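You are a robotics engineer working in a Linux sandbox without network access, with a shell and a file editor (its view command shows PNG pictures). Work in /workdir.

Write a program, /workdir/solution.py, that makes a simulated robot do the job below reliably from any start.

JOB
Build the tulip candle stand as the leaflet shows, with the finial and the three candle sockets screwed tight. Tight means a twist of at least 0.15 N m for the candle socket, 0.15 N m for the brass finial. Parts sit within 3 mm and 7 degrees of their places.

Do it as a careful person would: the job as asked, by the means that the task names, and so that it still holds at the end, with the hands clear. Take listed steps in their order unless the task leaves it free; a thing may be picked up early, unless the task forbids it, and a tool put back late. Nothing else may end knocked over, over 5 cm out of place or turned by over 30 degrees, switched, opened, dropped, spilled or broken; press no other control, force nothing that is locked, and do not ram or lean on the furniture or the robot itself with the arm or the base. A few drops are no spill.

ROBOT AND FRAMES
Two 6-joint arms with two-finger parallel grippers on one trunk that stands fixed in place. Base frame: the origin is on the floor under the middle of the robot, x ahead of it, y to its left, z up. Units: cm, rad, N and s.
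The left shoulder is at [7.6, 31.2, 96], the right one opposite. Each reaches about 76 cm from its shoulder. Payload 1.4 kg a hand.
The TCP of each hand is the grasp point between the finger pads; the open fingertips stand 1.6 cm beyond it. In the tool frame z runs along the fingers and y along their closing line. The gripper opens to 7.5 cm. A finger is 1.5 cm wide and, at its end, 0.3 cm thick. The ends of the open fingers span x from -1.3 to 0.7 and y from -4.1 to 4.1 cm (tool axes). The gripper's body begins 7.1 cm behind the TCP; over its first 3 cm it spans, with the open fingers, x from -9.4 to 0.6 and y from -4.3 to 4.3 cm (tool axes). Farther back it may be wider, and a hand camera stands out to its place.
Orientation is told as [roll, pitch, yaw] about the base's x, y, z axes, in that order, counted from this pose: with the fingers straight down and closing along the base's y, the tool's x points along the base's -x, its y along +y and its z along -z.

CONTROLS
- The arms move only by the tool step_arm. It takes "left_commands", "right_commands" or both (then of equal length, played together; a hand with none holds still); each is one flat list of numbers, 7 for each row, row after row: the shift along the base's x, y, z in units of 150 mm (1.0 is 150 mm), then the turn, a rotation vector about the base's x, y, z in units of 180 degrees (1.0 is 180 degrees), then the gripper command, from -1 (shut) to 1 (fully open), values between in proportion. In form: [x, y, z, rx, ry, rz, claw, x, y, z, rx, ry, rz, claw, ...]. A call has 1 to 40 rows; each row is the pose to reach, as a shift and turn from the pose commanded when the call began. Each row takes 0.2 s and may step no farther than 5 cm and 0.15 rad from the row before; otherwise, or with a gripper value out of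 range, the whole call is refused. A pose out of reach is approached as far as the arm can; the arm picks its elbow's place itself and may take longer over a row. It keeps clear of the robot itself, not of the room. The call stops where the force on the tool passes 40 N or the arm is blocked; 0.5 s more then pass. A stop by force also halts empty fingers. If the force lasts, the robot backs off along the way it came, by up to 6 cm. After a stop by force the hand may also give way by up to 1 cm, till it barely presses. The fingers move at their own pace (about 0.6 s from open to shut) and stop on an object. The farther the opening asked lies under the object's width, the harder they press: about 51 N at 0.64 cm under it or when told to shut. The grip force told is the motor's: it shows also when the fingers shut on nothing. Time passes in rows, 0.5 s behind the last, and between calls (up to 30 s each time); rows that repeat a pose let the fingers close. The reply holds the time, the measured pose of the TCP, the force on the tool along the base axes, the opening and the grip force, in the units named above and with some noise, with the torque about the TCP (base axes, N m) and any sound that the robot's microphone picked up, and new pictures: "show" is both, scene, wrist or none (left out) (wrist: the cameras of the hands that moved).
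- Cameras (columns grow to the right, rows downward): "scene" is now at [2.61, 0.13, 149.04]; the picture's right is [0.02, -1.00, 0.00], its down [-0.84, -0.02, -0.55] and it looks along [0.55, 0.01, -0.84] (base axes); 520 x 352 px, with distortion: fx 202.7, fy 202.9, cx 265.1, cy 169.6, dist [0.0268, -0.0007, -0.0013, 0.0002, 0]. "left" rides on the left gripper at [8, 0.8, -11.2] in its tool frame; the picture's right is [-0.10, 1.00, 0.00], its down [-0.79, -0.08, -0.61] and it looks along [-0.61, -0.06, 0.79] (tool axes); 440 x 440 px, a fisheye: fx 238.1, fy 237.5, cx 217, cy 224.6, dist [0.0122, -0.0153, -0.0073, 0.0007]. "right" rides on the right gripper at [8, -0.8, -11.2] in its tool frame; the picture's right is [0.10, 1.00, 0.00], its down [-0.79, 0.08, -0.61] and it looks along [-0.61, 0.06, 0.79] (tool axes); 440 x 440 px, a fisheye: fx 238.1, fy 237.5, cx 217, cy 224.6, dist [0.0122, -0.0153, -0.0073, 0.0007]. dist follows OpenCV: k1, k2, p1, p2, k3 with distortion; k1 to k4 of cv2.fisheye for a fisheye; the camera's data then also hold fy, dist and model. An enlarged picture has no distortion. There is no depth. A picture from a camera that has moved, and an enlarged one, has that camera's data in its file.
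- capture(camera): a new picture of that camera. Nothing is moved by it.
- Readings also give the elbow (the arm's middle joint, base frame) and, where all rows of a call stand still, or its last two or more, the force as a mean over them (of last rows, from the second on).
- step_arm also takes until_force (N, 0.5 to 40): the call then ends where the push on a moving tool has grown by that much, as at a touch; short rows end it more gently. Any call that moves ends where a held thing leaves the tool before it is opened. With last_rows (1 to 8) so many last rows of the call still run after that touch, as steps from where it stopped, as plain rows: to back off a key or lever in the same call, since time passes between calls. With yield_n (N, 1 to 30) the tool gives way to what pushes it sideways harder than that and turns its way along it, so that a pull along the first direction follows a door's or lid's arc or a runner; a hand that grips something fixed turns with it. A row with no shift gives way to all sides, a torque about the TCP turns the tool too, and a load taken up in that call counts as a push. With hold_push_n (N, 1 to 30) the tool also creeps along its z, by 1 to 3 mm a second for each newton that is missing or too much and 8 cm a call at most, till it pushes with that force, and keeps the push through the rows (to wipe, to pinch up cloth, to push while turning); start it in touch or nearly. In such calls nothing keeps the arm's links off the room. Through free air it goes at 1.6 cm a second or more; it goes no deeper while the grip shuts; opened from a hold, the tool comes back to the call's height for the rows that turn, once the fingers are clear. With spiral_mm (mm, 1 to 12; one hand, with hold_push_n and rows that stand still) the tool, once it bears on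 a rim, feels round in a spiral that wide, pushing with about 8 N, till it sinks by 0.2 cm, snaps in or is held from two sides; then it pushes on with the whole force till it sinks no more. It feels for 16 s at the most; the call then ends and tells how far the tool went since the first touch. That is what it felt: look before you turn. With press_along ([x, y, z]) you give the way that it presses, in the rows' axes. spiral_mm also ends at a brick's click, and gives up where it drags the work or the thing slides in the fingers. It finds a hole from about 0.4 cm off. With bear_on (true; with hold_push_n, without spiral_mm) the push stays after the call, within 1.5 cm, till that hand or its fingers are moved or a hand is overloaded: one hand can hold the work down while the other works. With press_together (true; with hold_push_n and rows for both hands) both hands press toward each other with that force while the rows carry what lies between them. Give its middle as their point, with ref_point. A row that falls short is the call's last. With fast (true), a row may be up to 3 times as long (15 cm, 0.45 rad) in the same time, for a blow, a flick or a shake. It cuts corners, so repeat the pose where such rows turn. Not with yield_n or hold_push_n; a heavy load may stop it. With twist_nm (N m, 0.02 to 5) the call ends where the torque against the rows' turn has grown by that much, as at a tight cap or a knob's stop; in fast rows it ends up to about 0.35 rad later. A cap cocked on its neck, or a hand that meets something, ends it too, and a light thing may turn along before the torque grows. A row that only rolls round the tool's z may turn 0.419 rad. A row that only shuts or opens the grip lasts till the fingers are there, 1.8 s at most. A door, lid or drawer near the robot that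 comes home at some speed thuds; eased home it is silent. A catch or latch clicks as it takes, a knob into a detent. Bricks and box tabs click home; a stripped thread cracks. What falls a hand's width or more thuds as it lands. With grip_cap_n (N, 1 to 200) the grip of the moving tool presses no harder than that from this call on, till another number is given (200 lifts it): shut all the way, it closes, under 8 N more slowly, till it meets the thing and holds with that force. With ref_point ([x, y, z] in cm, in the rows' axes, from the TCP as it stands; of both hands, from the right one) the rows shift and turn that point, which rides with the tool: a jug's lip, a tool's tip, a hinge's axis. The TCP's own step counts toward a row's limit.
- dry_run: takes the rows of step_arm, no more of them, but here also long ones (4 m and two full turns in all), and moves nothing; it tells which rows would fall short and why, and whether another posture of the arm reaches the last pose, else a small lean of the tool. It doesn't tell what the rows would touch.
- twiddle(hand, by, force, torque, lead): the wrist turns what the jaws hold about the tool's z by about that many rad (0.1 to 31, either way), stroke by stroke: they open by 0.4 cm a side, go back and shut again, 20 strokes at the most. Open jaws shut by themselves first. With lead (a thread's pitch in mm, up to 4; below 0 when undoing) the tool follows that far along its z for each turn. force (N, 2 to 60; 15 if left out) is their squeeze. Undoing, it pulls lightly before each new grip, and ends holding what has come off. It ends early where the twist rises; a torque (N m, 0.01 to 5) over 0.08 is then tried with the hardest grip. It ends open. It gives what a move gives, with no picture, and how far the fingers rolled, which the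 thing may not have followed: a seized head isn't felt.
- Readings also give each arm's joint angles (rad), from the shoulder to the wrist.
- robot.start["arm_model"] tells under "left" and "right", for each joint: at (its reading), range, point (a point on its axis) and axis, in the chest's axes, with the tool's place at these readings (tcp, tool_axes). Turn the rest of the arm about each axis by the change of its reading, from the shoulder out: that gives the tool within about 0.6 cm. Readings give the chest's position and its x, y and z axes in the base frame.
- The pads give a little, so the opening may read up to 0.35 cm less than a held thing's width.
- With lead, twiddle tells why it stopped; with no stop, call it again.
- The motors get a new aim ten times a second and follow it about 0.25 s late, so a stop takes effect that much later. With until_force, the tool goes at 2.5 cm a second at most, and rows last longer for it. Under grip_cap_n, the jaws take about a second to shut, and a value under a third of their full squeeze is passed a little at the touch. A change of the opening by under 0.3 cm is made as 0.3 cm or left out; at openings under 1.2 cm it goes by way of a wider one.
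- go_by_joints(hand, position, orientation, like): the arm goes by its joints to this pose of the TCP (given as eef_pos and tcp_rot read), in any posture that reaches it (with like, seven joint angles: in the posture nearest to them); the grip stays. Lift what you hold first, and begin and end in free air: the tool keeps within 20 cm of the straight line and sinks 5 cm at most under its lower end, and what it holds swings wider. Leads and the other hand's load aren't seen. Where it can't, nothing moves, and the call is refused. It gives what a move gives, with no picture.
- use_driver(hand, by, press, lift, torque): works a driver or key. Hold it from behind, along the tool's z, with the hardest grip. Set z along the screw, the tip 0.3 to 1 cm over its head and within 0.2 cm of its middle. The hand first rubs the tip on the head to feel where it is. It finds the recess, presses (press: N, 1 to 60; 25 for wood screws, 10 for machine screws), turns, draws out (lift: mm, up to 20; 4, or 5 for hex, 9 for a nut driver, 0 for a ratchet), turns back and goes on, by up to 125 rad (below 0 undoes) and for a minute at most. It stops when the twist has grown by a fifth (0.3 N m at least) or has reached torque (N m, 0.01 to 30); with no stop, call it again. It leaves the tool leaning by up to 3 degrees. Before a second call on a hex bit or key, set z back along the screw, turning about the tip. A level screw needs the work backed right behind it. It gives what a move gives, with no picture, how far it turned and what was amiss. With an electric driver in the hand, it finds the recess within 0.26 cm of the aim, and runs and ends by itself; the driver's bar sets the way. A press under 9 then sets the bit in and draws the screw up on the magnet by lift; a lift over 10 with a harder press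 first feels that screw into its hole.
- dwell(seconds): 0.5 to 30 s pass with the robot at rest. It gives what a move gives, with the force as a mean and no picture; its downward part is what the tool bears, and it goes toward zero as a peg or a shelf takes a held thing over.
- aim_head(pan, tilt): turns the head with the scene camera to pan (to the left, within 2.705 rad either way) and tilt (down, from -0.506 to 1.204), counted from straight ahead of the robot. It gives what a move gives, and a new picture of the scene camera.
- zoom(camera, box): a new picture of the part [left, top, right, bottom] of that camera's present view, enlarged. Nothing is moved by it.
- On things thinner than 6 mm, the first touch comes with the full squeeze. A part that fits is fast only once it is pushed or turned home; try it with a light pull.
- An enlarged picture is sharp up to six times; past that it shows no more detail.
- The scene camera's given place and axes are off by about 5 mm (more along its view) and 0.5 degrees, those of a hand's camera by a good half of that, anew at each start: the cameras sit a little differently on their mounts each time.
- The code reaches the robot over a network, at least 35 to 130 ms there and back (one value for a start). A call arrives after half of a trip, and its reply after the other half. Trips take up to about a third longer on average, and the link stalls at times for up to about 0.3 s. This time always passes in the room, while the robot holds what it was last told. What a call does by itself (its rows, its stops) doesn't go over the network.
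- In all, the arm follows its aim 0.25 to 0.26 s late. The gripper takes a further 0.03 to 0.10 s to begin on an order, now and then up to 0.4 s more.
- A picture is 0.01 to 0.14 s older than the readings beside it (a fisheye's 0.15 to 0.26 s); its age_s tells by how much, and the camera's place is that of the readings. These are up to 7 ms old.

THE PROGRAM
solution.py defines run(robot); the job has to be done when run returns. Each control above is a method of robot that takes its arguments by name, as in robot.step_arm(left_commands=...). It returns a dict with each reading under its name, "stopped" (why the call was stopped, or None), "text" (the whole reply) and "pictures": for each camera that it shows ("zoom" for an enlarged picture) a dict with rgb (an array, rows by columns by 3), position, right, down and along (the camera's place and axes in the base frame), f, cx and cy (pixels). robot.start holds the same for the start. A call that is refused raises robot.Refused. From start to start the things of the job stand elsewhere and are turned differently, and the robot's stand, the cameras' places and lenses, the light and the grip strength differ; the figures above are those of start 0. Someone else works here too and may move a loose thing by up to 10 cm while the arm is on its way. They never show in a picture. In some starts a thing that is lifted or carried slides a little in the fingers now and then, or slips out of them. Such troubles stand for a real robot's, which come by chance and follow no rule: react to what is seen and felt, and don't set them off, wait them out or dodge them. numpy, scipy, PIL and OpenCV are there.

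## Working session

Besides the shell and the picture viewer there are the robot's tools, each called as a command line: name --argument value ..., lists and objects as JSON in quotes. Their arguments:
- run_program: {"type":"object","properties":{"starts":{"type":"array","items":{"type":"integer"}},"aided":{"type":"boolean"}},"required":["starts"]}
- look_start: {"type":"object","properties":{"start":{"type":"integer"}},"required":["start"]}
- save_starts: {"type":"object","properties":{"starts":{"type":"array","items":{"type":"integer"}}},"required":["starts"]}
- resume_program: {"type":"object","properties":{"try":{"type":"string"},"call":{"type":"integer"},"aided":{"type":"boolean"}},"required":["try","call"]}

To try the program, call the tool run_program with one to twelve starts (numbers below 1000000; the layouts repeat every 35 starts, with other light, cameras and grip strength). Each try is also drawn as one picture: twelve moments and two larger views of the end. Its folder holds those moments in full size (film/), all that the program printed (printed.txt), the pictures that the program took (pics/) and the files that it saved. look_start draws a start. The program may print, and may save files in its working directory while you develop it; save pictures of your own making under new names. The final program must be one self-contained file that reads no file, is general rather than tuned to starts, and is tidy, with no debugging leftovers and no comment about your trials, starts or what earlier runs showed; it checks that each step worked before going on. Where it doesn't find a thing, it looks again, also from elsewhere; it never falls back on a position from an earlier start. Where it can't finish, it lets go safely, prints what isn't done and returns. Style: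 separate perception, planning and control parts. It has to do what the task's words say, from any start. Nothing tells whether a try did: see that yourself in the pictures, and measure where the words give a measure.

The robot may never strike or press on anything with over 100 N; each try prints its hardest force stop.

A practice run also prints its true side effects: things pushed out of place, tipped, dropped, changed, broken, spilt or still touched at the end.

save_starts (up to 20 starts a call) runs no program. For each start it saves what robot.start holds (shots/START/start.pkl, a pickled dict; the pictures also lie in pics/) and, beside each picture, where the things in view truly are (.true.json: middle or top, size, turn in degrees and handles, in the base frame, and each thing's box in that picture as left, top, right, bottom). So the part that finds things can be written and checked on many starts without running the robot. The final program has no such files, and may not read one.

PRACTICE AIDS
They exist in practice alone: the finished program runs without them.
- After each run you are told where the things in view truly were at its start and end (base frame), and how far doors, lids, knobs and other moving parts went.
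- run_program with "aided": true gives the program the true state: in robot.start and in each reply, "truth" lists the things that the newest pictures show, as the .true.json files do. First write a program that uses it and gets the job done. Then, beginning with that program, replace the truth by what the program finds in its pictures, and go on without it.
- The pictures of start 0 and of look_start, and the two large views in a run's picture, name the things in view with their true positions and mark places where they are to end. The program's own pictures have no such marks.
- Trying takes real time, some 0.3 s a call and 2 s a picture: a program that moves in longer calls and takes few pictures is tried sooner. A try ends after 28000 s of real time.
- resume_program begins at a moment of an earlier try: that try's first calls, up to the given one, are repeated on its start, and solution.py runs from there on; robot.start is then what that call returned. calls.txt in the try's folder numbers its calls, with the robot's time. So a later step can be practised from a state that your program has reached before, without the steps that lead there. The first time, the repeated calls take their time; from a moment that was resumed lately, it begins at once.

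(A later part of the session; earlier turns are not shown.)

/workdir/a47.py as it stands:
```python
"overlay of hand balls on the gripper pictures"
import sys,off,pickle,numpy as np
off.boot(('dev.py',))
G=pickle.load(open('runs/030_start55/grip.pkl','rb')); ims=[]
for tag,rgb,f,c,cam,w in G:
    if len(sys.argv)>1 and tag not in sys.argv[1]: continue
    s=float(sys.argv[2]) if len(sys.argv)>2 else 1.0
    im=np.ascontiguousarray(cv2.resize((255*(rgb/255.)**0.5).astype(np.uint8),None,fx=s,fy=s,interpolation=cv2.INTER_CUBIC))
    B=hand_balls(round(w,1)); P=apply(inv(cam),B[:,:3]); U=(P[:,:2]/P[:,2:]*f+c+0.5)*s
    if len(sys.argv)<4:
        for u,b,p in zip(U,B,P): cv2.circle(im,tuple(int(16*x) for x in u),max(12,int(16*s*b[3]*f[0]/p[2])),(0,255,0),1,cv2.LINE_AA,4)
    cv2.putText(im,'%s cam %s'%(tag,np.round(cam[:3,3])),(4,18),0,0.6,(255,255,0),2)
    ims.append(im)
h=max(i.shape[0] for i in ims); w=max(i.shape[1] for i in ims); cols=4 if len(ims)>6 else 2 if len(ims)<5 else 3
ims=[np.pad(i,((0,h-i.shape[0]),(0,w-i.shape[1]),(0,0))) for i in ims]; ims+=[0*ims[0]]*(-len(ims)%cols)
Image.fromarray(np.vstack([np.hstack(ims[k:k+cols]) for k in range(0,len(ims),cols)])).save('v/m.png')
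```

View /workdir/v/m.png

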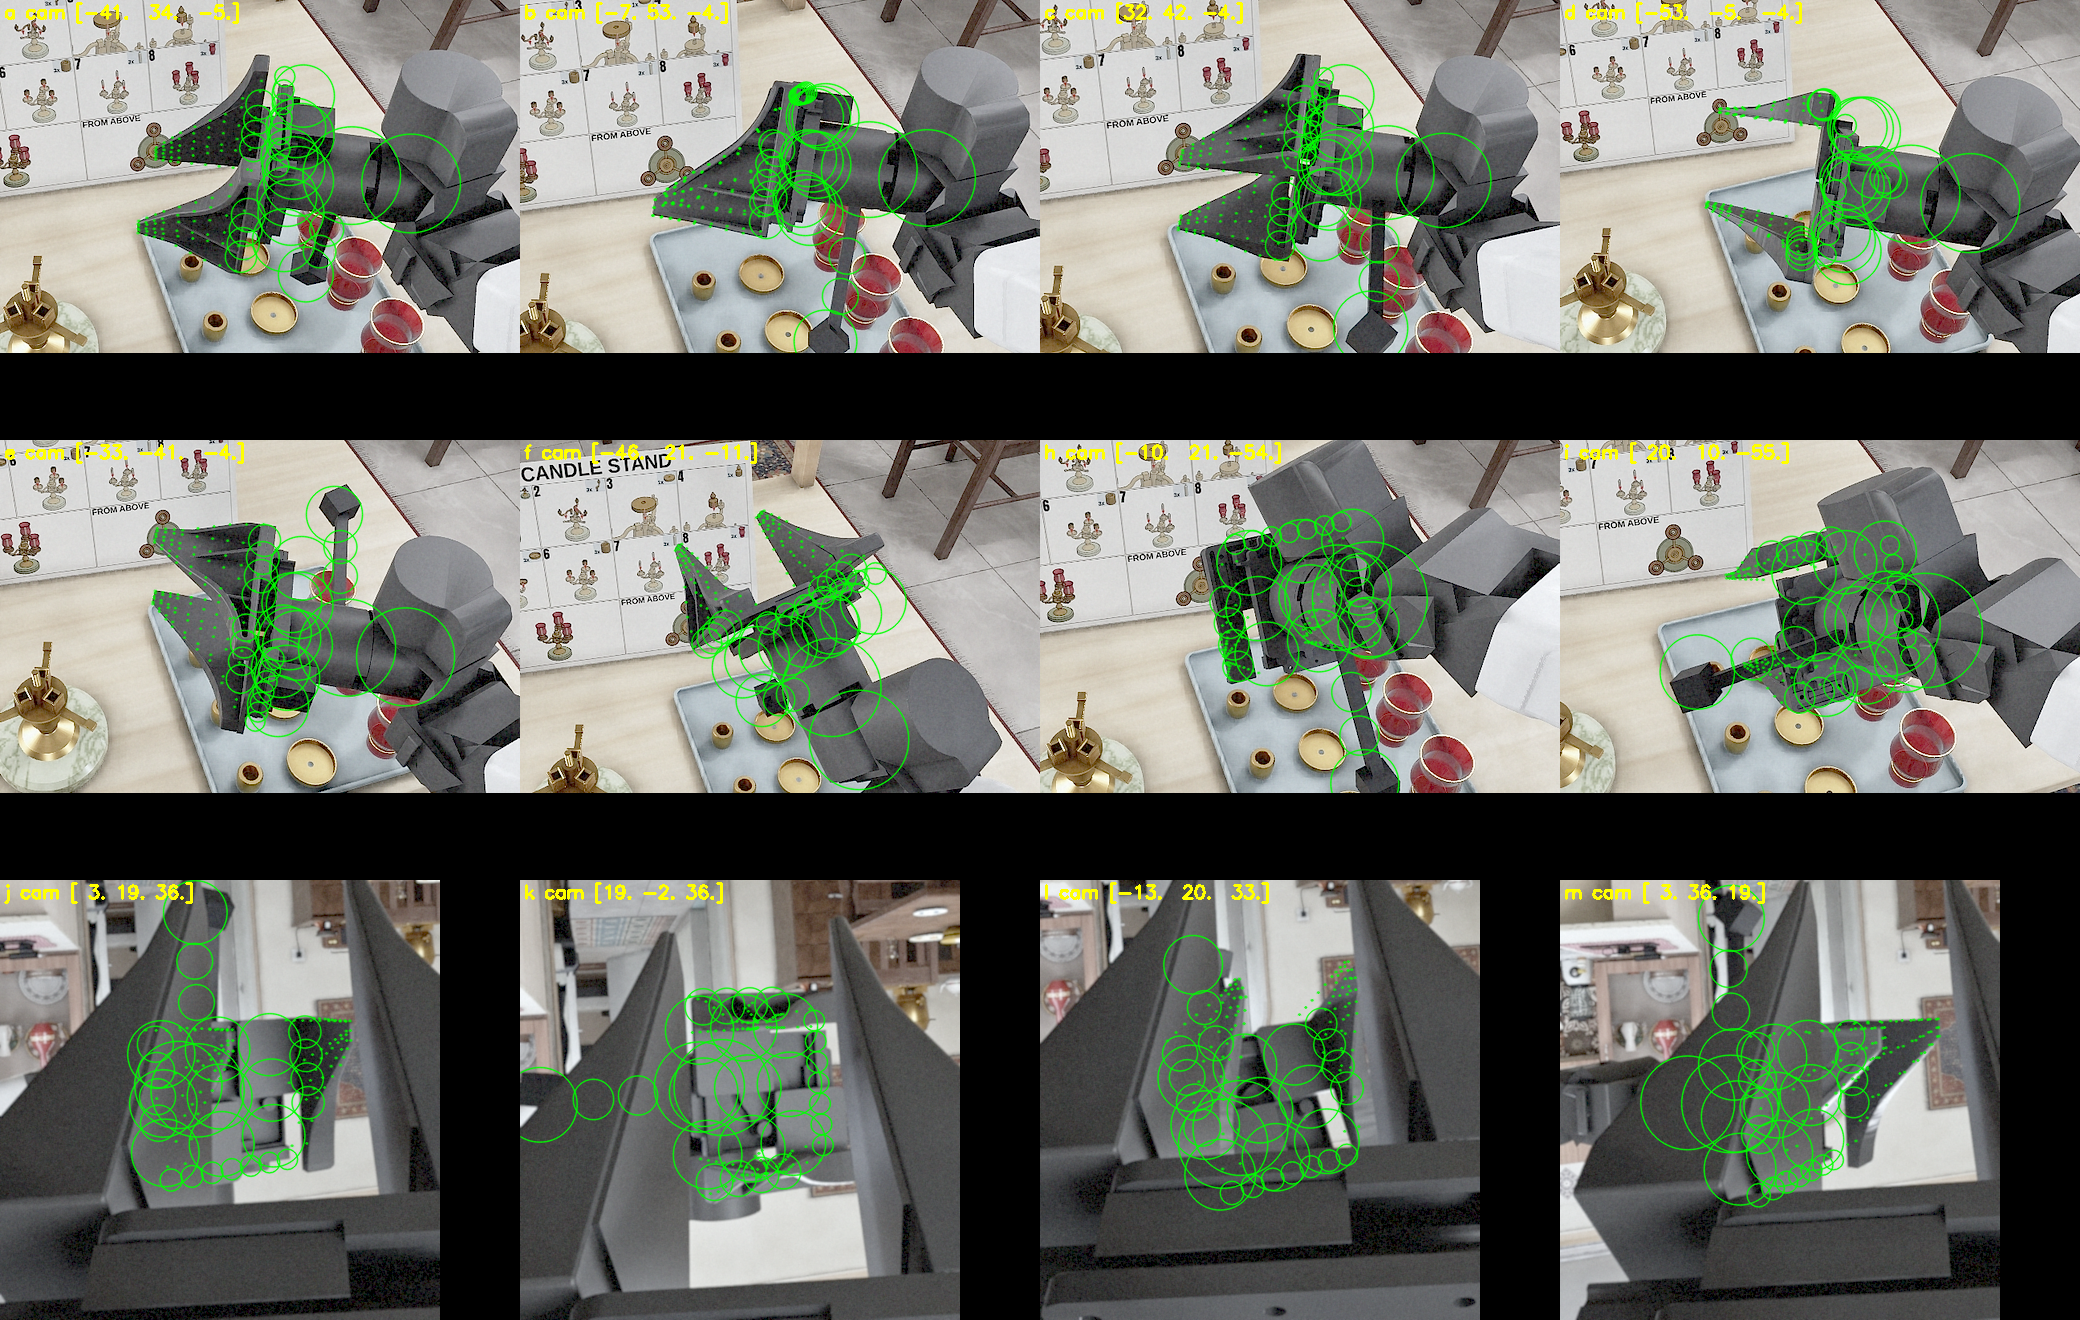

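```bash
cd /workdir; python a47.py adef 2.0 plain
```

```text
(no output)
```

View /workdir/v/m.png

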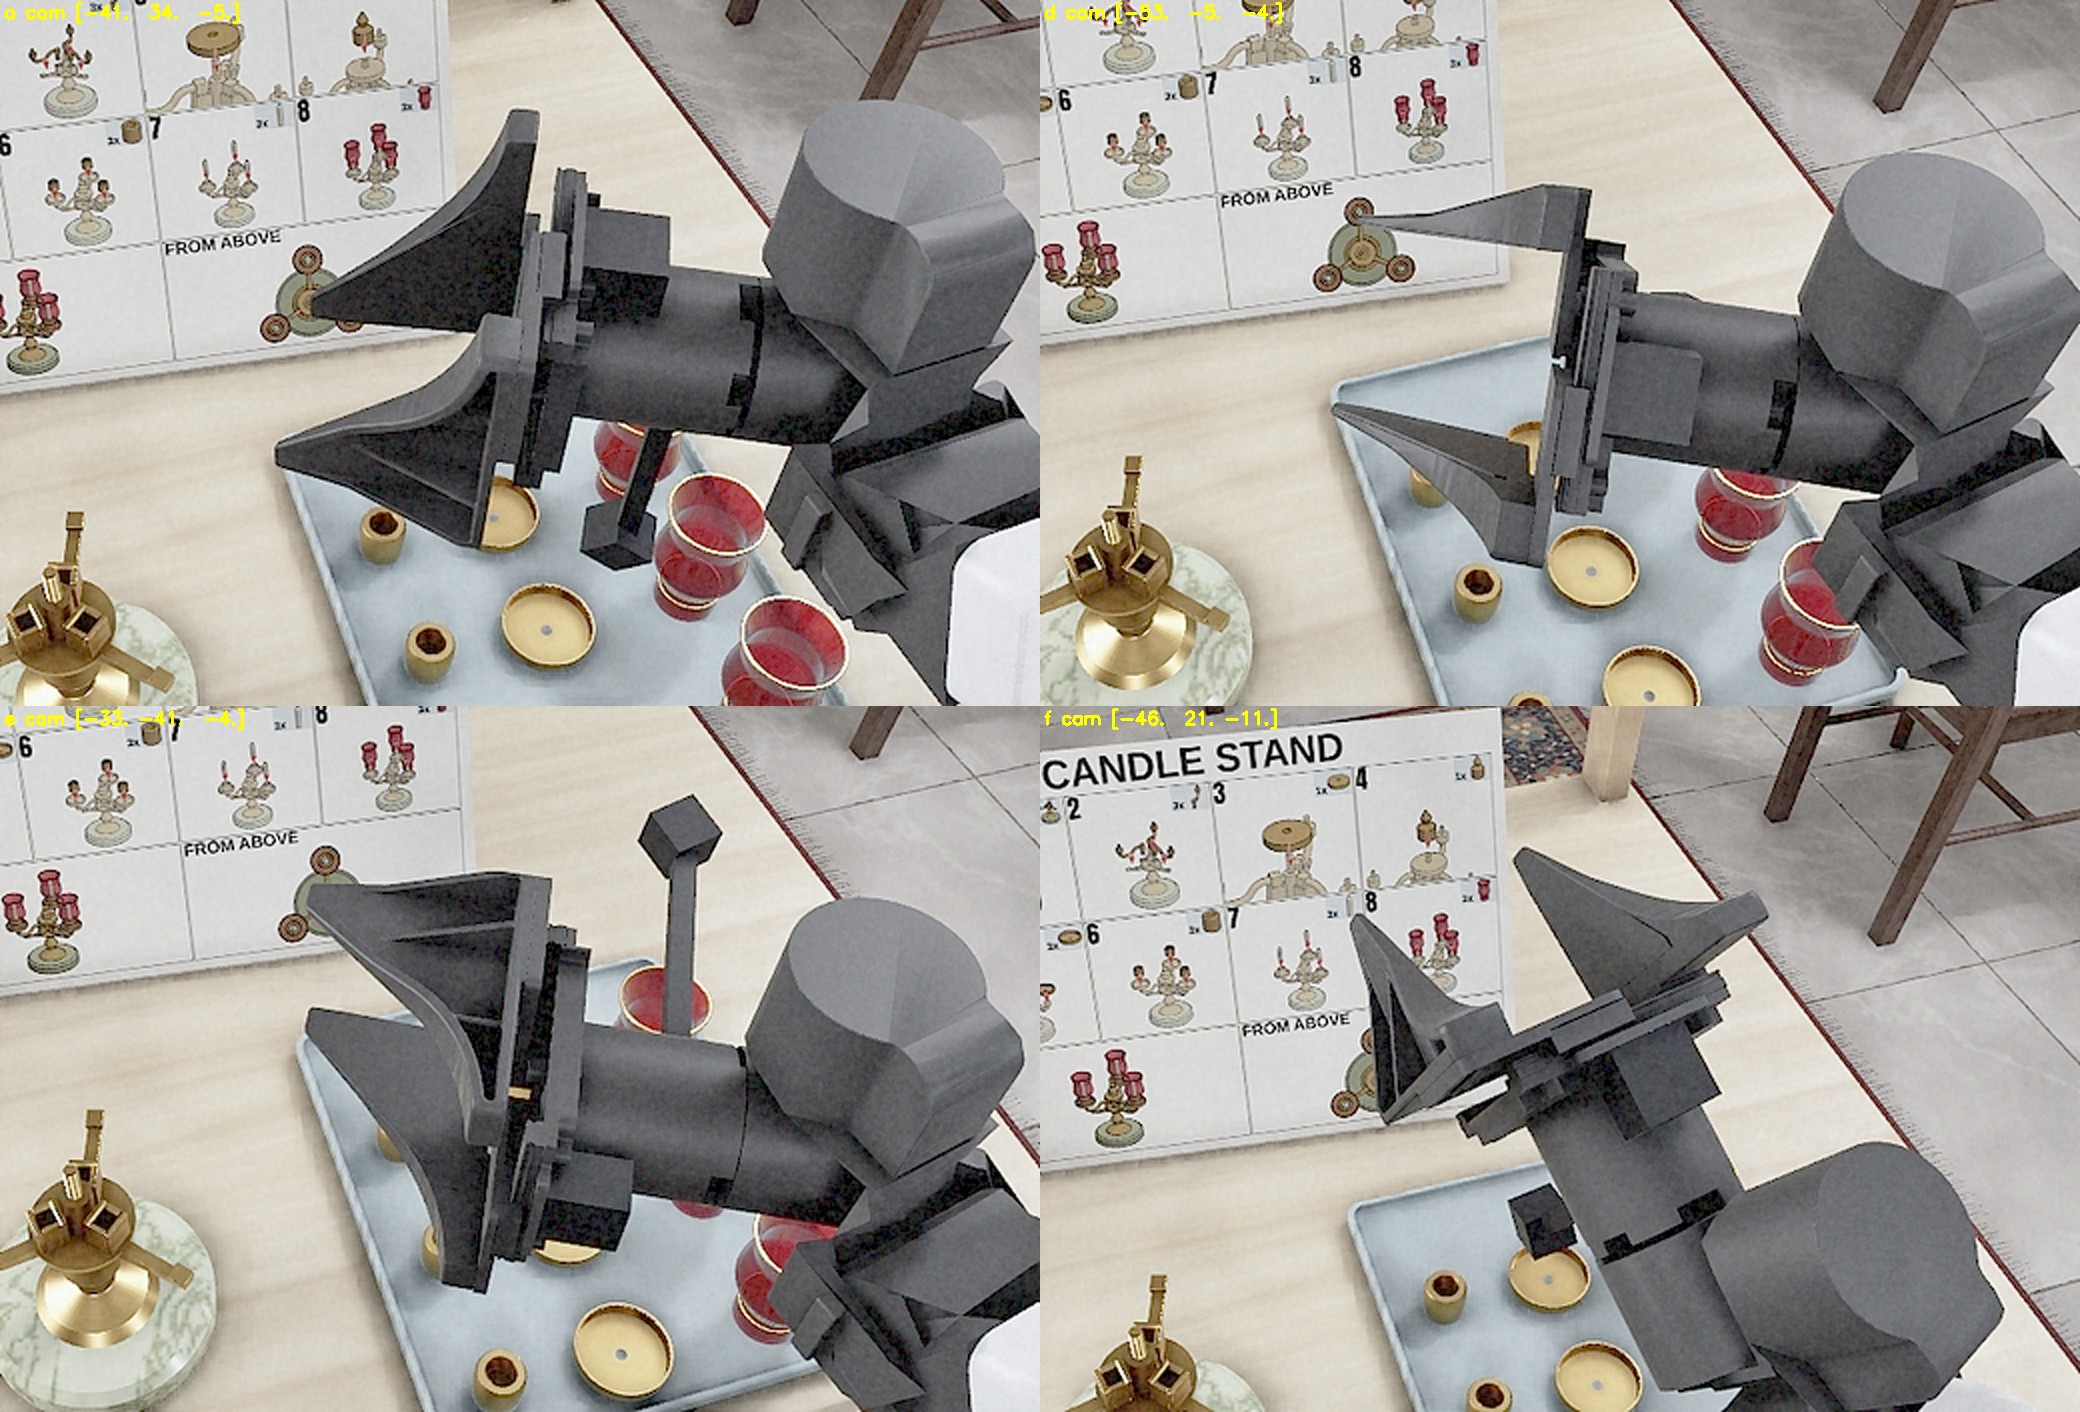

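```bash
cd /workdir; ls; wc -l src/*; cat mk.sh; cat src/50_plan.py
```

```text
__pycache__
a1.py
a10.py
a11.py
a12.py
a13.py
a14.py
a15.py
a16.py
a17.py
a18.py
a19.py
a2.py
a20.py
a21.py
a22.py
a23.py
a24.py
a25.py
a26.py
a27.py
a28.py
a29.py
a3.py
a30.py
a31.py
a32.py
a33.py
a34.py
a35.py
a36.py
a37.py
a38.py
a39.py
a4.py
a40.py
a41.py
a42.py
a43.py
a44.py
a45.py
a46.py
a47.py
a5.py
a6.py
a7.py
a8.py
a9.py
base0.py
c1.py
c2.py
calib.pkl
cams.pkl
cams2.pkl
cams3.pkl
dev.py
dry.py
e1.py
e2.py
e3.py
e4.py
e5.py
ed.py
failed.patch
fr.py
h_prior.py
h_rim.py
h_send.py
kin.py
lg.sh
lib.py
lint.py
m1.py
m2.py
m3.py
mk.sh
models.py
mont.py
off.py
old
par.json
pics
refit.py
replay.py
resume.txt
runs
shapefit.py
shots
solution.py
src
start0
t1.py
t2.py
t3.py
t4.py
t5.py
t6.py
t7.py
t8.py
t9.py
v
view.py
x1.py
x10.py
x11.py
x12.py
x13.py
x2.py
x3.py
x4.py
x5.py
x6.py
x7.py
x8.py
x9.py
xjob.py
   173 src/10_geom.py
   142 src/20_shape.py
   155 src/25_parts.py
   108 src/30_estimate.py
   365 src/35_fit.py
   120 src/37_find.py
   366 src/40_eyes.py
   433 src/50_plan.py
   324 src/60_arm.py
   423 src/70_skills.py
   231 src/80_job.py
  2840 total
#!/bin/bash
cd /workdir; cat src/*.py "$@" > solution.py; python -m py_compile solution.py && python lint.py

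# =====================================================================================
# Planning: grasps, viewpoints and ways through free air
# =====================================================================================

AZIMUTHS = np.arange(-180, 180, 10) * DEG
TILTS = np.array([30, 35, 25, 40, 20, 45, 15, 10, 5, 0, -5]) * DEG
LOOSE_TOP = TRAY_FLOOR + GLASS.height

# Balls (along the link, across it, radius) that stand for the upper arm, the forearm and the wrist.
LINK_BALLS = ([(along, 0, 4.7) for along in np.linspace(4, 26, 6)],
              [(4, -4.5, 5.8), (10, -3, 4.2), (15, -3, 4.4), (20, -2, 4.3), (25, -0.3, 5.3)],
              [(2.8, 0.6, 4.4), (9.9, -2.7, 3.6), (5.9, 3.2, 3.6)])
# How far forward, sideways and up the plate that carries the arms and the head's post reach.
TRUNK = np.array([(16.0, 42.5, 86.2), (1.0, 4.0, 150.0)])


def grasp(kind, at, azimuth, tilt):
    """The tool's pose that grips a part at a pose; azimuth and tilt are counted as if the part were set upright."""
    axes = turn_between(Z, at[:3, 2]) @ pointing(azimuth, tilt)
    ahead = np.cross(axes[:, 1], at[:3, 2])
    tip = apply(at, (kind.grip_at, 0, kind.tip_height + 1.1 * max(0.0, -math.sin(tilt))))
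    return pose(tip - (0.56 * math.cos(tilt) - 0.4 * math.sin(tilt)) * ahead - axes @ FINGER_TIP, axes)


def holds(at, to_mount):
    """The tilts, the best first, and for each the azimuths, with which a part may be gripped to mount or else to move it."""
    if not is_lying(at):
        return [(tilt, AZIMUTHS) for tilt in TILTS]
    along = azimuth_of(at[:3, 2])
    if to_mount:
        return [(tilt * DEG, [along]) for tilt in (72, 80, 65, 90)]
    return [((lean + 90 * side) * DEG, [along + math.pi * (side < 0)]) for lean in (10, 0, 20, 30, -15) for side in (1, -1)]


def holding_at(part, seat, height, azimuth):
    """The tool's pose that holds its part a height above a seat."""
    there = seat.at @ pose(height * Z)
    if part.kind.round:
        there = there @ upright((0, 0, 0), azimuth - attitude(there @ inv(part.local))[0])
    return there @ inv(part.local)


@lru_cache(maxsize=64)
def hand_balls(opening):
    """Balls (x, y, z, radius) in the tool's axes that stand for the fingers, the gripper and the camera."""
    balls = []
    for side in (1, -1):
        sections = (FINGER_SECTIONS + (0, opening / 2, 0)) * (1, side, 1)
        for near, far in zip(sections[:-1], sections[1:]):
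            for share in (0, 0.33, 0.67):
                corners = near + share * (far - near)
                balls += [(*point, 0.05) for point in (*corners, (corners[0] + corners[1]) / 2, (corners[2] + corners[3]) / 2)]
        balls += [(x, side * (opening / 2 + 1.7), -6.2, 1.1) for x in (-0.3, -1.9, -3.5, -5.1)]
    balls += [(x, y, -9, 2.2) for x in (-7.6, -4.4, -1.2) for y in (-4, 0, 4)]
    balls += [(-9, y, -7.5, 0.7) for y in np.linspace(-4.2, 4.2, 7)]
    balls += [(-4.4, 0, z, 3.4) for z in (-13, -17)]
    balls += [(8.5, 0, -12, 2.3), (5, 0, -12.5, 1.3), (2, 0, -12.5, 1.3)]
    return np.array(balls)


def part_balls(kind):
    """Balls in the part's axes that stand for its underside and flanks."""
    return np.array([(x + radius * math.cos(a), y + radius * math.sin(a), z, 0.05) for x, y, radius, low, high in kind.bulk
                     for a in np.arange(8) * math.pi / 4 for z in (low, high)])


def placed(balls, at):
    return np.c_[apply(at, balls[:, :3]), balls[:, 3]]


def apart(balls, others):
    """The gap between two sets of balls."""
    return float(np.min(cdist(balls[:, :3], others[:, :3]) - balls[:, 3:] - others[:, 3]))


class Posture:
    """Balls that stand for an arm at some joint readings: as the robot reckons them, and where they truly are."""

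    def __init__(self, arm, joints, opening):
        tool, slope, points = arm.chain.forward(joints)
        links = []
        for start, end, balls in zip(points[1:], points[2:], map(np.array, LINK_BALLS)):
            along = unit(end - start)
            links.append(np.c_[start + balls[:, :2] @ (along, np.cross(slope[3:, 1], along)), balls[:, 2]])
        self.hand = placed(hand_balls(round(opening, 1)), tool)
        self.inner = np.vstack([[(*(arm.chain.base + height * Z), 5.2) for height in (-3, 1, 5)], links[0]])
        self.outer = np.vstack([*links[1:], self.hand])
        self.whole = np.vstack([self.inner, self.outer])
        self.at = arm.tool_at(joints)
        self.balls = placed(self.outer, self.at @ inv(tool))

    def freedom(self, others):
        """How far the arm is from where the robot would halt it: at its trunk, at itself or at postures of the other arm."""
        points = np.c_[self.outer[:, 0], np.abs(self.outer[:, 1]), self.outer[:, 2]]
        trunk = np.min(box_gaps(points[:, None] - TRUNK) - self.outer[:, 3:])
        return min([trunk - 0.5, apart(self.hand, self.inner) - 0.5] + [apart(self.whole, o.whole) - 1.3 for o in others])


class Obstacles:
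    """Things as upright cylinders, a floor, and the trays' rims."""

    def __init__(self, cylinders, layout, level, floor):
        self.cylinders = np.vstack(cylinders + [(0, 0, -1e3, 0, 0)])
        self.layout, self.level, self.floor = layout, level, floor

    def clearance(self, balls):
        beyond = np.stack([cdist(balls[:, :2], self.cylinders[:, :2]), np.abs(balls[:, 2:3] - self.cylinders[:, 2])], axis=2)
        things = box_gaps(beyond - self.cylinders[:, 3:]).min(axis=1)
        height = balls[:, 2] - self.level
        rims = box_gaps(np.c_[np.abs(self.layout.on_tray(balls)) - RIM_WIDTH / 2 + 0.2, height - RIM_TOP])
        return float(np.min(np.min([things, rims, height - self.floor], axis=0) - balls[:, 3]))


class Planner:
    """Chooses poses and ways from what the eyes know; it shuns tool poses in which there has been trouble."""

    def __init__(self, eyes, arms):
        self.eyes, self.arms, self.setbacks = eyes, arms, []
        self.resting = {arm: Posture(arm, arm.chain.inverse(self.rest_pose(arm)), FULL_OPENING) for arm in arms}

    def other(self, arm):
        return self.arms[1] if arm is self.arms[0] else self.arms[0]

    def obstacles(self, without=(), floor=-np.inf):
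        """All that is on the table but the parts named."""
        eyes = self.eyes
        cylinders = [part.kind.cylinders(part.at) for part in eyes.parts if part not in without]
        cylinders += [(*(holder + 0.9 * Z), 1.45, 0.9) for holder in eyes.holders]
        return Obstacles(cylinders, eyes.layout, eyes.level, floor)

    def around(self, seat, part):
        """What a hand that holds a part on a seat may run into; what lies right under the part is always cleared."""
        under = [other for other in self.eyes.stand if other.seat and np.linalg.norm((other.seat.at - seat.at)[:2, 3]) < 0.5]
        return self.obstacles([part, *under])

    @staticmethod
    def rest_pose(arm):
        return pose((22, 42 * arm.sign, 99), pointing(0.3 * arm.sign, 25 * DEG))

    @staticmethod
    def posture(arm, joints=None):
        return Posture(arm, arm.joints if joints is None else joints, max(arm.opening, arm.width))

    def viewpoint(self, arm, point, turn=0.0, tilt=15 * DEG, back=11.0):
        """A pose, above all the parts, from which an arm's camera overlooks a point."""
        azimuth, room = self.bearing(arm, point) + turn, self.obstacles()
        for extra in sorted(range(-10, 25, 2), key=abs):
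            at = pose(np.r_[point[:2], self.summit() + 5.5] - (back + extra) * heading(azimuth), pointing(azimuth, tilt))
            if self.ease(arm, [at], FULL_OPENING, room) > 0.25:
                return at
        raise NoWay('the %s arm has no viewpoint' % arm.side)

    def summit(self):
        """How high the stand reaches."""
        return max([self.eyes.level + STUD_TOP] + [part.at[2, 3] + part.kind.height for part in self.eyes.stand])

    def overhead(self, arm, tool, kind):
        """The tool's pose that grips a kind of part, lifted till it would clear any loose part or as far as there is room."""
        room, clear, height = self.obstacles(), self.eyes.level + LOOSE_TOP + 2.5 - tool[2, 3], kind.lift
        while height < clear and self.ease(arm, [shifted(tool, (height + 1) * Z)], kind.opening, room) > 0.05:
            height += 1
        return shifted(tool, height * Z)

    def hover(self, seat):
        """The height above a seat at which a part is clear of the stand, wherever that may have been pushed."""
        return max(seat.entry + 1.8, self.summit() + 0.8 - seat.at[2, 3])

    def way_up(self, arm, height):
        """A track that lifts the tool by a height; where that is out of reach, it also draws back and tilts."""
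        start, others = arm.at, [self.posture(self.other(arm))]
        back, least = -heading(attitude(start)[0]), min(0.0, self.posture(arm).freedom(others))
        for lift, slant in product((height, 0.7 * height, 0.4 * height), (0, 0.3, -0.2, 0.6, 1.0)):
            with suppress(NoWay):
                goal = nudged(start, np.r_[lift * (Z + slant * back), -0.25 * slant * start[:3, 1]])
                track = arm.track(line(start, goal, 0.8))
                if self.posture(arm, track[-1]).freedom(others) >= least:
                    return track
        return [arm.joints]

    def route(self, arm, goal):
        """A track of joint readings from where the arm is up, across and down to a goal.

        If it can, it crosses higher than any loose part reaches, as one may have been moved.
        """
        start, end = arm.at, arm.solve(goal)
        if arm.chain.room(end) < 0.03:
            raise NoWay('the %s arm does not reach' % arm.side)
        room, others = self.obstacles([arm.held], floor=1.5), [self.posture(self.other(arm))]
        load = placed(part_balls(arm.held.kind), arm.held.local) if arm.held else np.zeros((0, 4))

        def gap_at(joints, across=True):
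            posture = self.posture(arm, joints)
            balls = np.vstack([posture.balls, placed(load, posture.at)])
            above = max(0.9, balls[:, 2].min() - self.eyes.level - LOOSE_TOP + 1.8) if across else np.inf
            return min(room.clearance(balls), above, 0.6 + 2 * posture.freedom(others))

        def leg(at, joints, height, back):
            """The pose and the readings at the top of the way up from an end, and how narrow that way gets."""
            via = self.raised(arm, at, height, back)
            top, there = arm.solve(via, joints), gap_at(joints, False)
            if arm.chain.room(top) < 0.05:
                return via, top, -np.inf
            gaps = [gap_at(joints + share * (top - joints), False) for share in (0.25, 0.5, 0.75)]
            return via, top, min([gap for gap in gaps if gap < min(there, 2.0) - 0.3], default=np.inf)

        best = -np.inf, None
        for back, rise in product((0, 5, -6, 10, 15), (0, 2, 4, 6, 8, 10, 12, 15, 18, 21, 24, 27)):
            height = min(start[2, 3], goal[2, 3]) + rise
            vias, tops, gaps = zip(leg(start, arm.joints, height, back), leg(goal, end, height, back))
            if min(gaps) > best[0] + 0.2:
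                gap = min(*gaps, *map(gap_at, np.linspace(*tops, 14)))
                best = (gap, vias, *tops) if gap > best[0] + 0.2 else best
            if best[0] >= 2.3:
                break
        if best[0] < 0.6:
            raise NoWay('the %s arm has no free way' % arm.side)
        _, vias, first, last = best
        track = []
        if np.abs(difference(vias[0], start)).max() > 0.1:
            track += arm.track(line(start, vias[0], 2.5, np.abs(first - arm.joints).max()))
        way = np.linalg.norm(vias[1][:3, 3] - vias[0][:3, 3])
        count = math.ceil(1.5 * max(way / 3.5, np.abs(last - first).max() / 0.12) + 0.5)
        track += [first + share * (last - first) for share in eased(count)]
        if np.abs(difference(vias[1], goal)).max() > 0.1:
            track += arm.track(line(vias[1], goal, 2.0, np.abs(end - last).max()), last)
        return track

    @staticmethod
    def raised(arm, at, height, back):
        """The pose lifted to a height and, where that is far up, drawn back toward the arm's base."""
        lift = max(0.0, height - at[2, 3])
        return shifted(at, lift * Z - back * unit((at[:3, 3] - arm.chain.base) * (1, 1, 0)))

    @staticmethod
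    def bearing(arm, point):
        return azimuth_of(point - arm.chain.base)

    def ease(self, arm, poses, opening, room, lift=0.0):
        """How comfortable some tool poses are, up to a lift above them: 1 at best, under 0 when out of reach or of room."""
        joints, worst, others = None, 1.0, [self.resting[self.other(arm)]]
        for at, height in product(poses, np.linspace(0, lift, 1 + math.ceil(lift / 2.5))):
            joints = arm.solve(shifted(at, height * Z), joints)
            worst = min(worst, (arm.chain.room(joints) - 0.08) / 0.3)
            if worst < 0:
                return worst
            posture = Posture(arm, joints, opening)
            worst = min(worst, room.clearance(posture.balls) - 0.1, posture.freedom(others))
        return worst

    def way_to_watch(self, arm, point, work):
        """A track, or None, to where an idle arm's camera sees a point, across the view of the other arm at some work."""
        worker, room, options = self.other(arm), self.obstacles(floor=2.0), []
        others = [self.posture(worker), self.posture(worker, worker.solve(work, worker.joints))]
        sight = azimuth_of(point - worker.camera.at[:3, 3])
        for turn in np.arange(-60, 61, 15) * DEG:
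            azimuth = self.bearing(arm, point) + turn
            for distance, rise, tilt in ((24, 4, 45), (24, 8, 40), (28, 4, 45), (28, 10, 40), (32, 12, 40)):
                axes = pointing(azimuth, tilt * DEG)
                eye = point - distance * heading(azimuth) + rise * Z
                at = pose(eye - axes @ arm.camera.nominal[:3, 3], axes)
                joints = arm.solve(at)
                if arm.chain.room(joints) > 0.15:
                    posture = Posture(arm, joints, FULL_OPENING)
                    gap = min(room.clearance(posture.balls), 1.2 + posture.freedom(others))
                    cost = 0.08 * distance + 0.05 * rise + 0.2 * abs(turn) - 3 * abs(math.sin(azimuth - sight))
                    if gap > 2.0:
                        options.append((min(gap, 3.5) - cost - self.dread(at), at))
        for _, at in sorted(options, key=lambda option: -option[0])[:16]:
            with suppress(NoWay):
                return self.route(arm, at)
        return None

    def dread(self, tool):
        """How much a tool pose is like those in which there has been trouble."""
        unlike = [difference(tool, other) * (0.25, 0.25, 0.08, 3, 3, 3) for other in self.setbacks]
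        return 0.4 * sum(math.exp(-twist @ twist) for twist in unlike)

    def comfort(self, arm, tools, lift, opening, room, lead=0.0):
        """For each tool pose, how well an arm manages it and a lift from it; it likes to point a lead past its bearing."""
        scores = []
        for tool in tools:
            turn = wrap(attitude(tool)[0] - self.bearing(arm, tool[:3, 3]))
            ease = self.ease(arm, [tool], opening, room, lift) if abs(turn) < 1.75 else -1
            scores.append(ease - 0.2 * (turn - lead) ** 2 - self.dread(tool) if ease > 0 else -np.inf)
        return np.array(scores)

    def choose_hold(self, arm, part, at, seat):
        """A score, and the tilt and the azimuth with which an arm best takes a part from a pose, to a seat if there is one."""
        kind, room, best = part.kind, self.obstacles([part], floor=TRAY_FLOOR - 0.7), (-np.inf, None, None)
        for rank, (tilt, azimuths) in enumerate([] if seat and part.upended else holds(at, bool(seat))):
            if best[0] > 1.95 - 0.1 * rank:
                break
            tools = [grasp(kind, at, azimuth, tilt) for azimuth in azimuths]
            scores = self.comfort(arm, tools, kind.lift, kind.opening, room) - 0.1 * rank
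            if seat and np.isfinite(scores).any():
                tools = [grasp(kind, seat.at, a, tilt) for a in AZIMUTHS] if kind.round else seat.at @ inv(at) @ tools
                there = self.comfort(arm, tools, max(self.hover(seat), kind.lift), kind.opening, self.around(seat, part))
                scores += there.max() if kind.round else there
            if scores.max() > best[0]:
                best = scores.max(), tilt, azimuths[np.argmax(scores)]
        return best

    def choose_fetch(self, parts, seat=None):
        """The arm, the part, the tilt and the azimuth with which to take up one of some parts, or None; near ones go first."""
        pairs = sorted(((arm, part) for arm in self.arms for part in parts),
                       key=lambda pair: np.linalg.norm((pair[1].middle - pair[0].chain.base)[:2]))
        best = -np.inf, None
        for arm, part in pairs:
            score, tilt, azimuth = self.choose_hold(arm, part, part.at, seat)
            if score > best[0]:
                best = score, (arm, part, tilt, azimuth)
            if best[0] > 0.9:
                break
        return best[1]

    def choose_azimuth(self, arm, seat):
        """The azimuth from which an arm best sets the part that it holds on a seat."""
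        part = arm.held
        azimuths = AZIMUTHS if part.kind.round else AZIMUTHS[:1]
        tools = [holding_at(part, seat, 0, azimuth) for azimuth in azimuths]
        scores = self.comfort(arm, tools, self.hover(seat), part.kind.opening, self.around(seat, part), 0.7 * part.kind.screws)
        if part.kind.round and not np.isfinite(scores).any():
            raise Trouble('the %s cannot be set down as it is held' % part.kind)
        return azimuths[np.argmax(scores)]

    def choose_seat(self, seats):
        """The seat to fill next: the farthest, so that no hand has to reach over what is mounted."""
        arm = min(self.arms, key=lambda arm: min([np.linalg.norm(part.middle - arm.chain.base) for part in self.eyes.loose
                                                  if part.kind is seats[0].kind], default=0))
        return max(seats, key=lambda seat: np.linalg.norm(apply(seat.at, seat.kind.grip_point) - arm.chain.base))

    def choose_spot(self, arm, seat=None):
        """A tool pose that puts the held part on a free place of a tray, from where it can be taken to a seat if one is given.

        The part is to rest as it did before; where that is out of reach, it is let go just above the tray as it hangs.
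        One that stood on its head is tipped so far that it will sink on its side.
        """
        part, layout, floor = arm.held, self.eyes.layout, self.eyes.level + TRAY_FLOOR
        room, balls = self.obstacles([part], floor=TRAY_FLOOR - 0.7), placed(part_balls(part.kind), part.local)
        others = self.obstacles([part])
        resting = (part.rest if is_lying(part.rest) else np.eye(4)) @ inv(part.local)
        resting = rot(-Z * attitude(resting)[0]) @ resting[:3, :3]
        if part.upended:
            resting, seat = rot(Y * 65 * DEG * (not is_lying(part.rest))) @ resting, None
        grid = list(product(range(-12, 13, 2), range(-10, 11, 2)))
        spots = np.array([(*(tray + offset), floor) for tray in layout.trays for offset in grid])
        options = []
        for spot in spots[layout.on_tray(spots) > part.kind.size + 2]:
            for turn in np.array([0, 45, -45, 80, -80]) * DEG:
                for rank, axes in enumerate([resting, pointing(0, 15 * DEG)][:1 if seat else 2]):
                    axes = rot(Z * (self.bearing(arm, spot) + turn)) @ axes
                    hull = balls[:, :3] @ axes.T
                    tool = pose(spot - np.r_[hull.mean(axis=0)[:2], hull[:, 2].min()], axes)
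                    cost = 0.02 * np.linalg.norm((spot - arm.chain.base)[:2]) + 0.2 * abs(turn) + 4 * rank
                    options.append((cost - min(others.clearance(placed(balls, tool)), 3), tool))
        for _, tool in sorted(options, key=lambda option: option[0]):
            if self.ease(arm, [tool], part.kind.opening, room, part.kind.lift) > 0.05 and (
                    not seat or any(self.choose_hold(hand, part, tool @ part.local, seat)[0] > 0.3 for hand in self.arms)):
                return tool
        raise Trouble('there is no good place for the %s' % part.kind)

    def site_cost(self, centres, yaws):
        """How awkward the cups are to reach, and how far they hang over the trays, when the foot stands at these places."""
        turns = yaws[:, None] + np.arange(3) * THIRD
        cups = centres[:, None] + (POCKET_RADIUS + CUP_REACH) * np.stack([np.cos(turns), np.sin(turns)], axis=2)
        cost = np.maximum(self.eyes.layout.on_tray(cups).max(axis=1) + 4.5, 0) ** 2
        for arm, easy in zip(self.arms, (48, 42)):
            reach = np.linalg.norm(cups - arm.chain.base[:2], axis=2)
            cost = cost + np.maximum(reach.max(axis=1) - easy, 0) ** 2 + np.maximum(29 - reach.min(axis=1), 0) ** 2
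        return cost

    def choose_tow(self):
        """The arm, and the foot's poses on the way, that bring it to a better place; None if it is good enough.

        Lifted a little by the end of a bracket, the foot swivels on its far edge and slides along that bracket.
        """
        foot, room_at = self.eyes.foot, self.eyes.layout.room
        centre, yaw = foot.at[:2, 3], azimuth_of(foot.at[:3, 0])
        now = self.site_cost(centre[None], np.array([yaw]))[0]
        margin = min(FOOT_RADIUS + 1.0, room_at(centre[None])[0] - 0.2)
        grid = np.meshgrid(yaw + np.arange(3) * THIRD, np.arange(-70, 71, 7) * DEG, np.arange(0, 24), np.arange(-49, 50, 7) * DEG)
        start, first, distance, second = (axis.ravel() for axis in grid)

        def place(index, shares):
            along = lambda angle: np.stack([np.cos(angle), np.sin(angle)], axis=-1)
            angle = start[index] + shares[0] * first[index]
            heel = centre - FOOT_HEEL * along(start[index]) + shares[1] * distance[index, None] * along(angle)
            angle = angle + shares[2] * second[index]
            return heel + FOOT_HEEL * along(angle), angle

        stages = [np.clip(t - np.arange(3), 0, 1) for t in np.linspace(0, 3, 19)]
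        cost = self.site_cost(*place(slice(None), (1, 1, 1))) + 4 * (first ** 2 + second ** 2) + 0.1 * distance
        for shares in stages:
            cost[room_at(place(slice(None), shares)[0]) < margin] = np.inf
        cost[np.cos(start) > 0.3] = np.inf
        level = foot.at[2, 3]
        room = self.obstacles([foot])
        for index in np.argsort(cost)[:400]:
            if cost[index] > 0.7 * now - 8:
                break
            poses = [upright((*xy, level), angle) for xy, angle in (place(index, shares) for shares in stages)]
            for arm in sorted(self.arms, key=lambda arm: -heading(start[index]) @ unit(arm.chain.base - foot.at[:3, 3])):
                for tilt in (35 * DEG, 45 * DEG, 55 * DEG):
                    tools = [grasp(FOOT, at, azimuth_of(at[:3, 0]) + math.pi, tilt) for at in poses]
                    way = [shifted(tools[0], 4 * Z), *tools[::3], shifted(tools[-1], 4 * Z)]
                    if self.ease(arm, way, FOOT.opening, room) > 0.3:
                        return arm, tilt, poses
        return None

    def free_to_turn(self, arm, kind, tools, room):
        return [self.ease(arm, [tool], kind.opening, room, 1.2) > 0.1 for tool in tools]

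    def first_stroke(self, arm, seat):
        """How far an arm can turn the part that it holds on a seat clockwise."""
        angles = np.arange(1, 19) * 10 * DEG
        tools = [turned_about(arm.at, seat.at[:3, 3], -angle) for angle in angles]
        return angles[max(0, [*self.free_to_turn(arm, seat.kind, tools, self.around(seat, arm.held)), False].index(False) - 1)]

    def choose_stroke(self, arm, seat):
        """A score, the tilt, the first azimuth and the angle of the best strokes by which an arm can screw a part in."""
        kind, room, best = seat.kind, self.around(seat, seat.part), (-np.inf, None, None, None)
        turns = self.bearing(arm, seat.at[:3, 3]) + np.arange(90, -91, -10) * DEG
        for tilt in np.arange(5, 41, 5) * DEG:
            if best[0] > math.pi - tilt:
                break
            first = 0
            for last, free in enumerate(self.free_to_turn(arm, kind, [grasp(kind, seat.at, a, tilt) for a in turns], room)):
                first = first if free else last + 1
                if last > first + 2 and turns[first] - turns[last] - tilt > best[0]:
                    best = turns[first] - turns[last] - tilt, tilt, turns[first], turns[first] - turns[last]
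        return best
```

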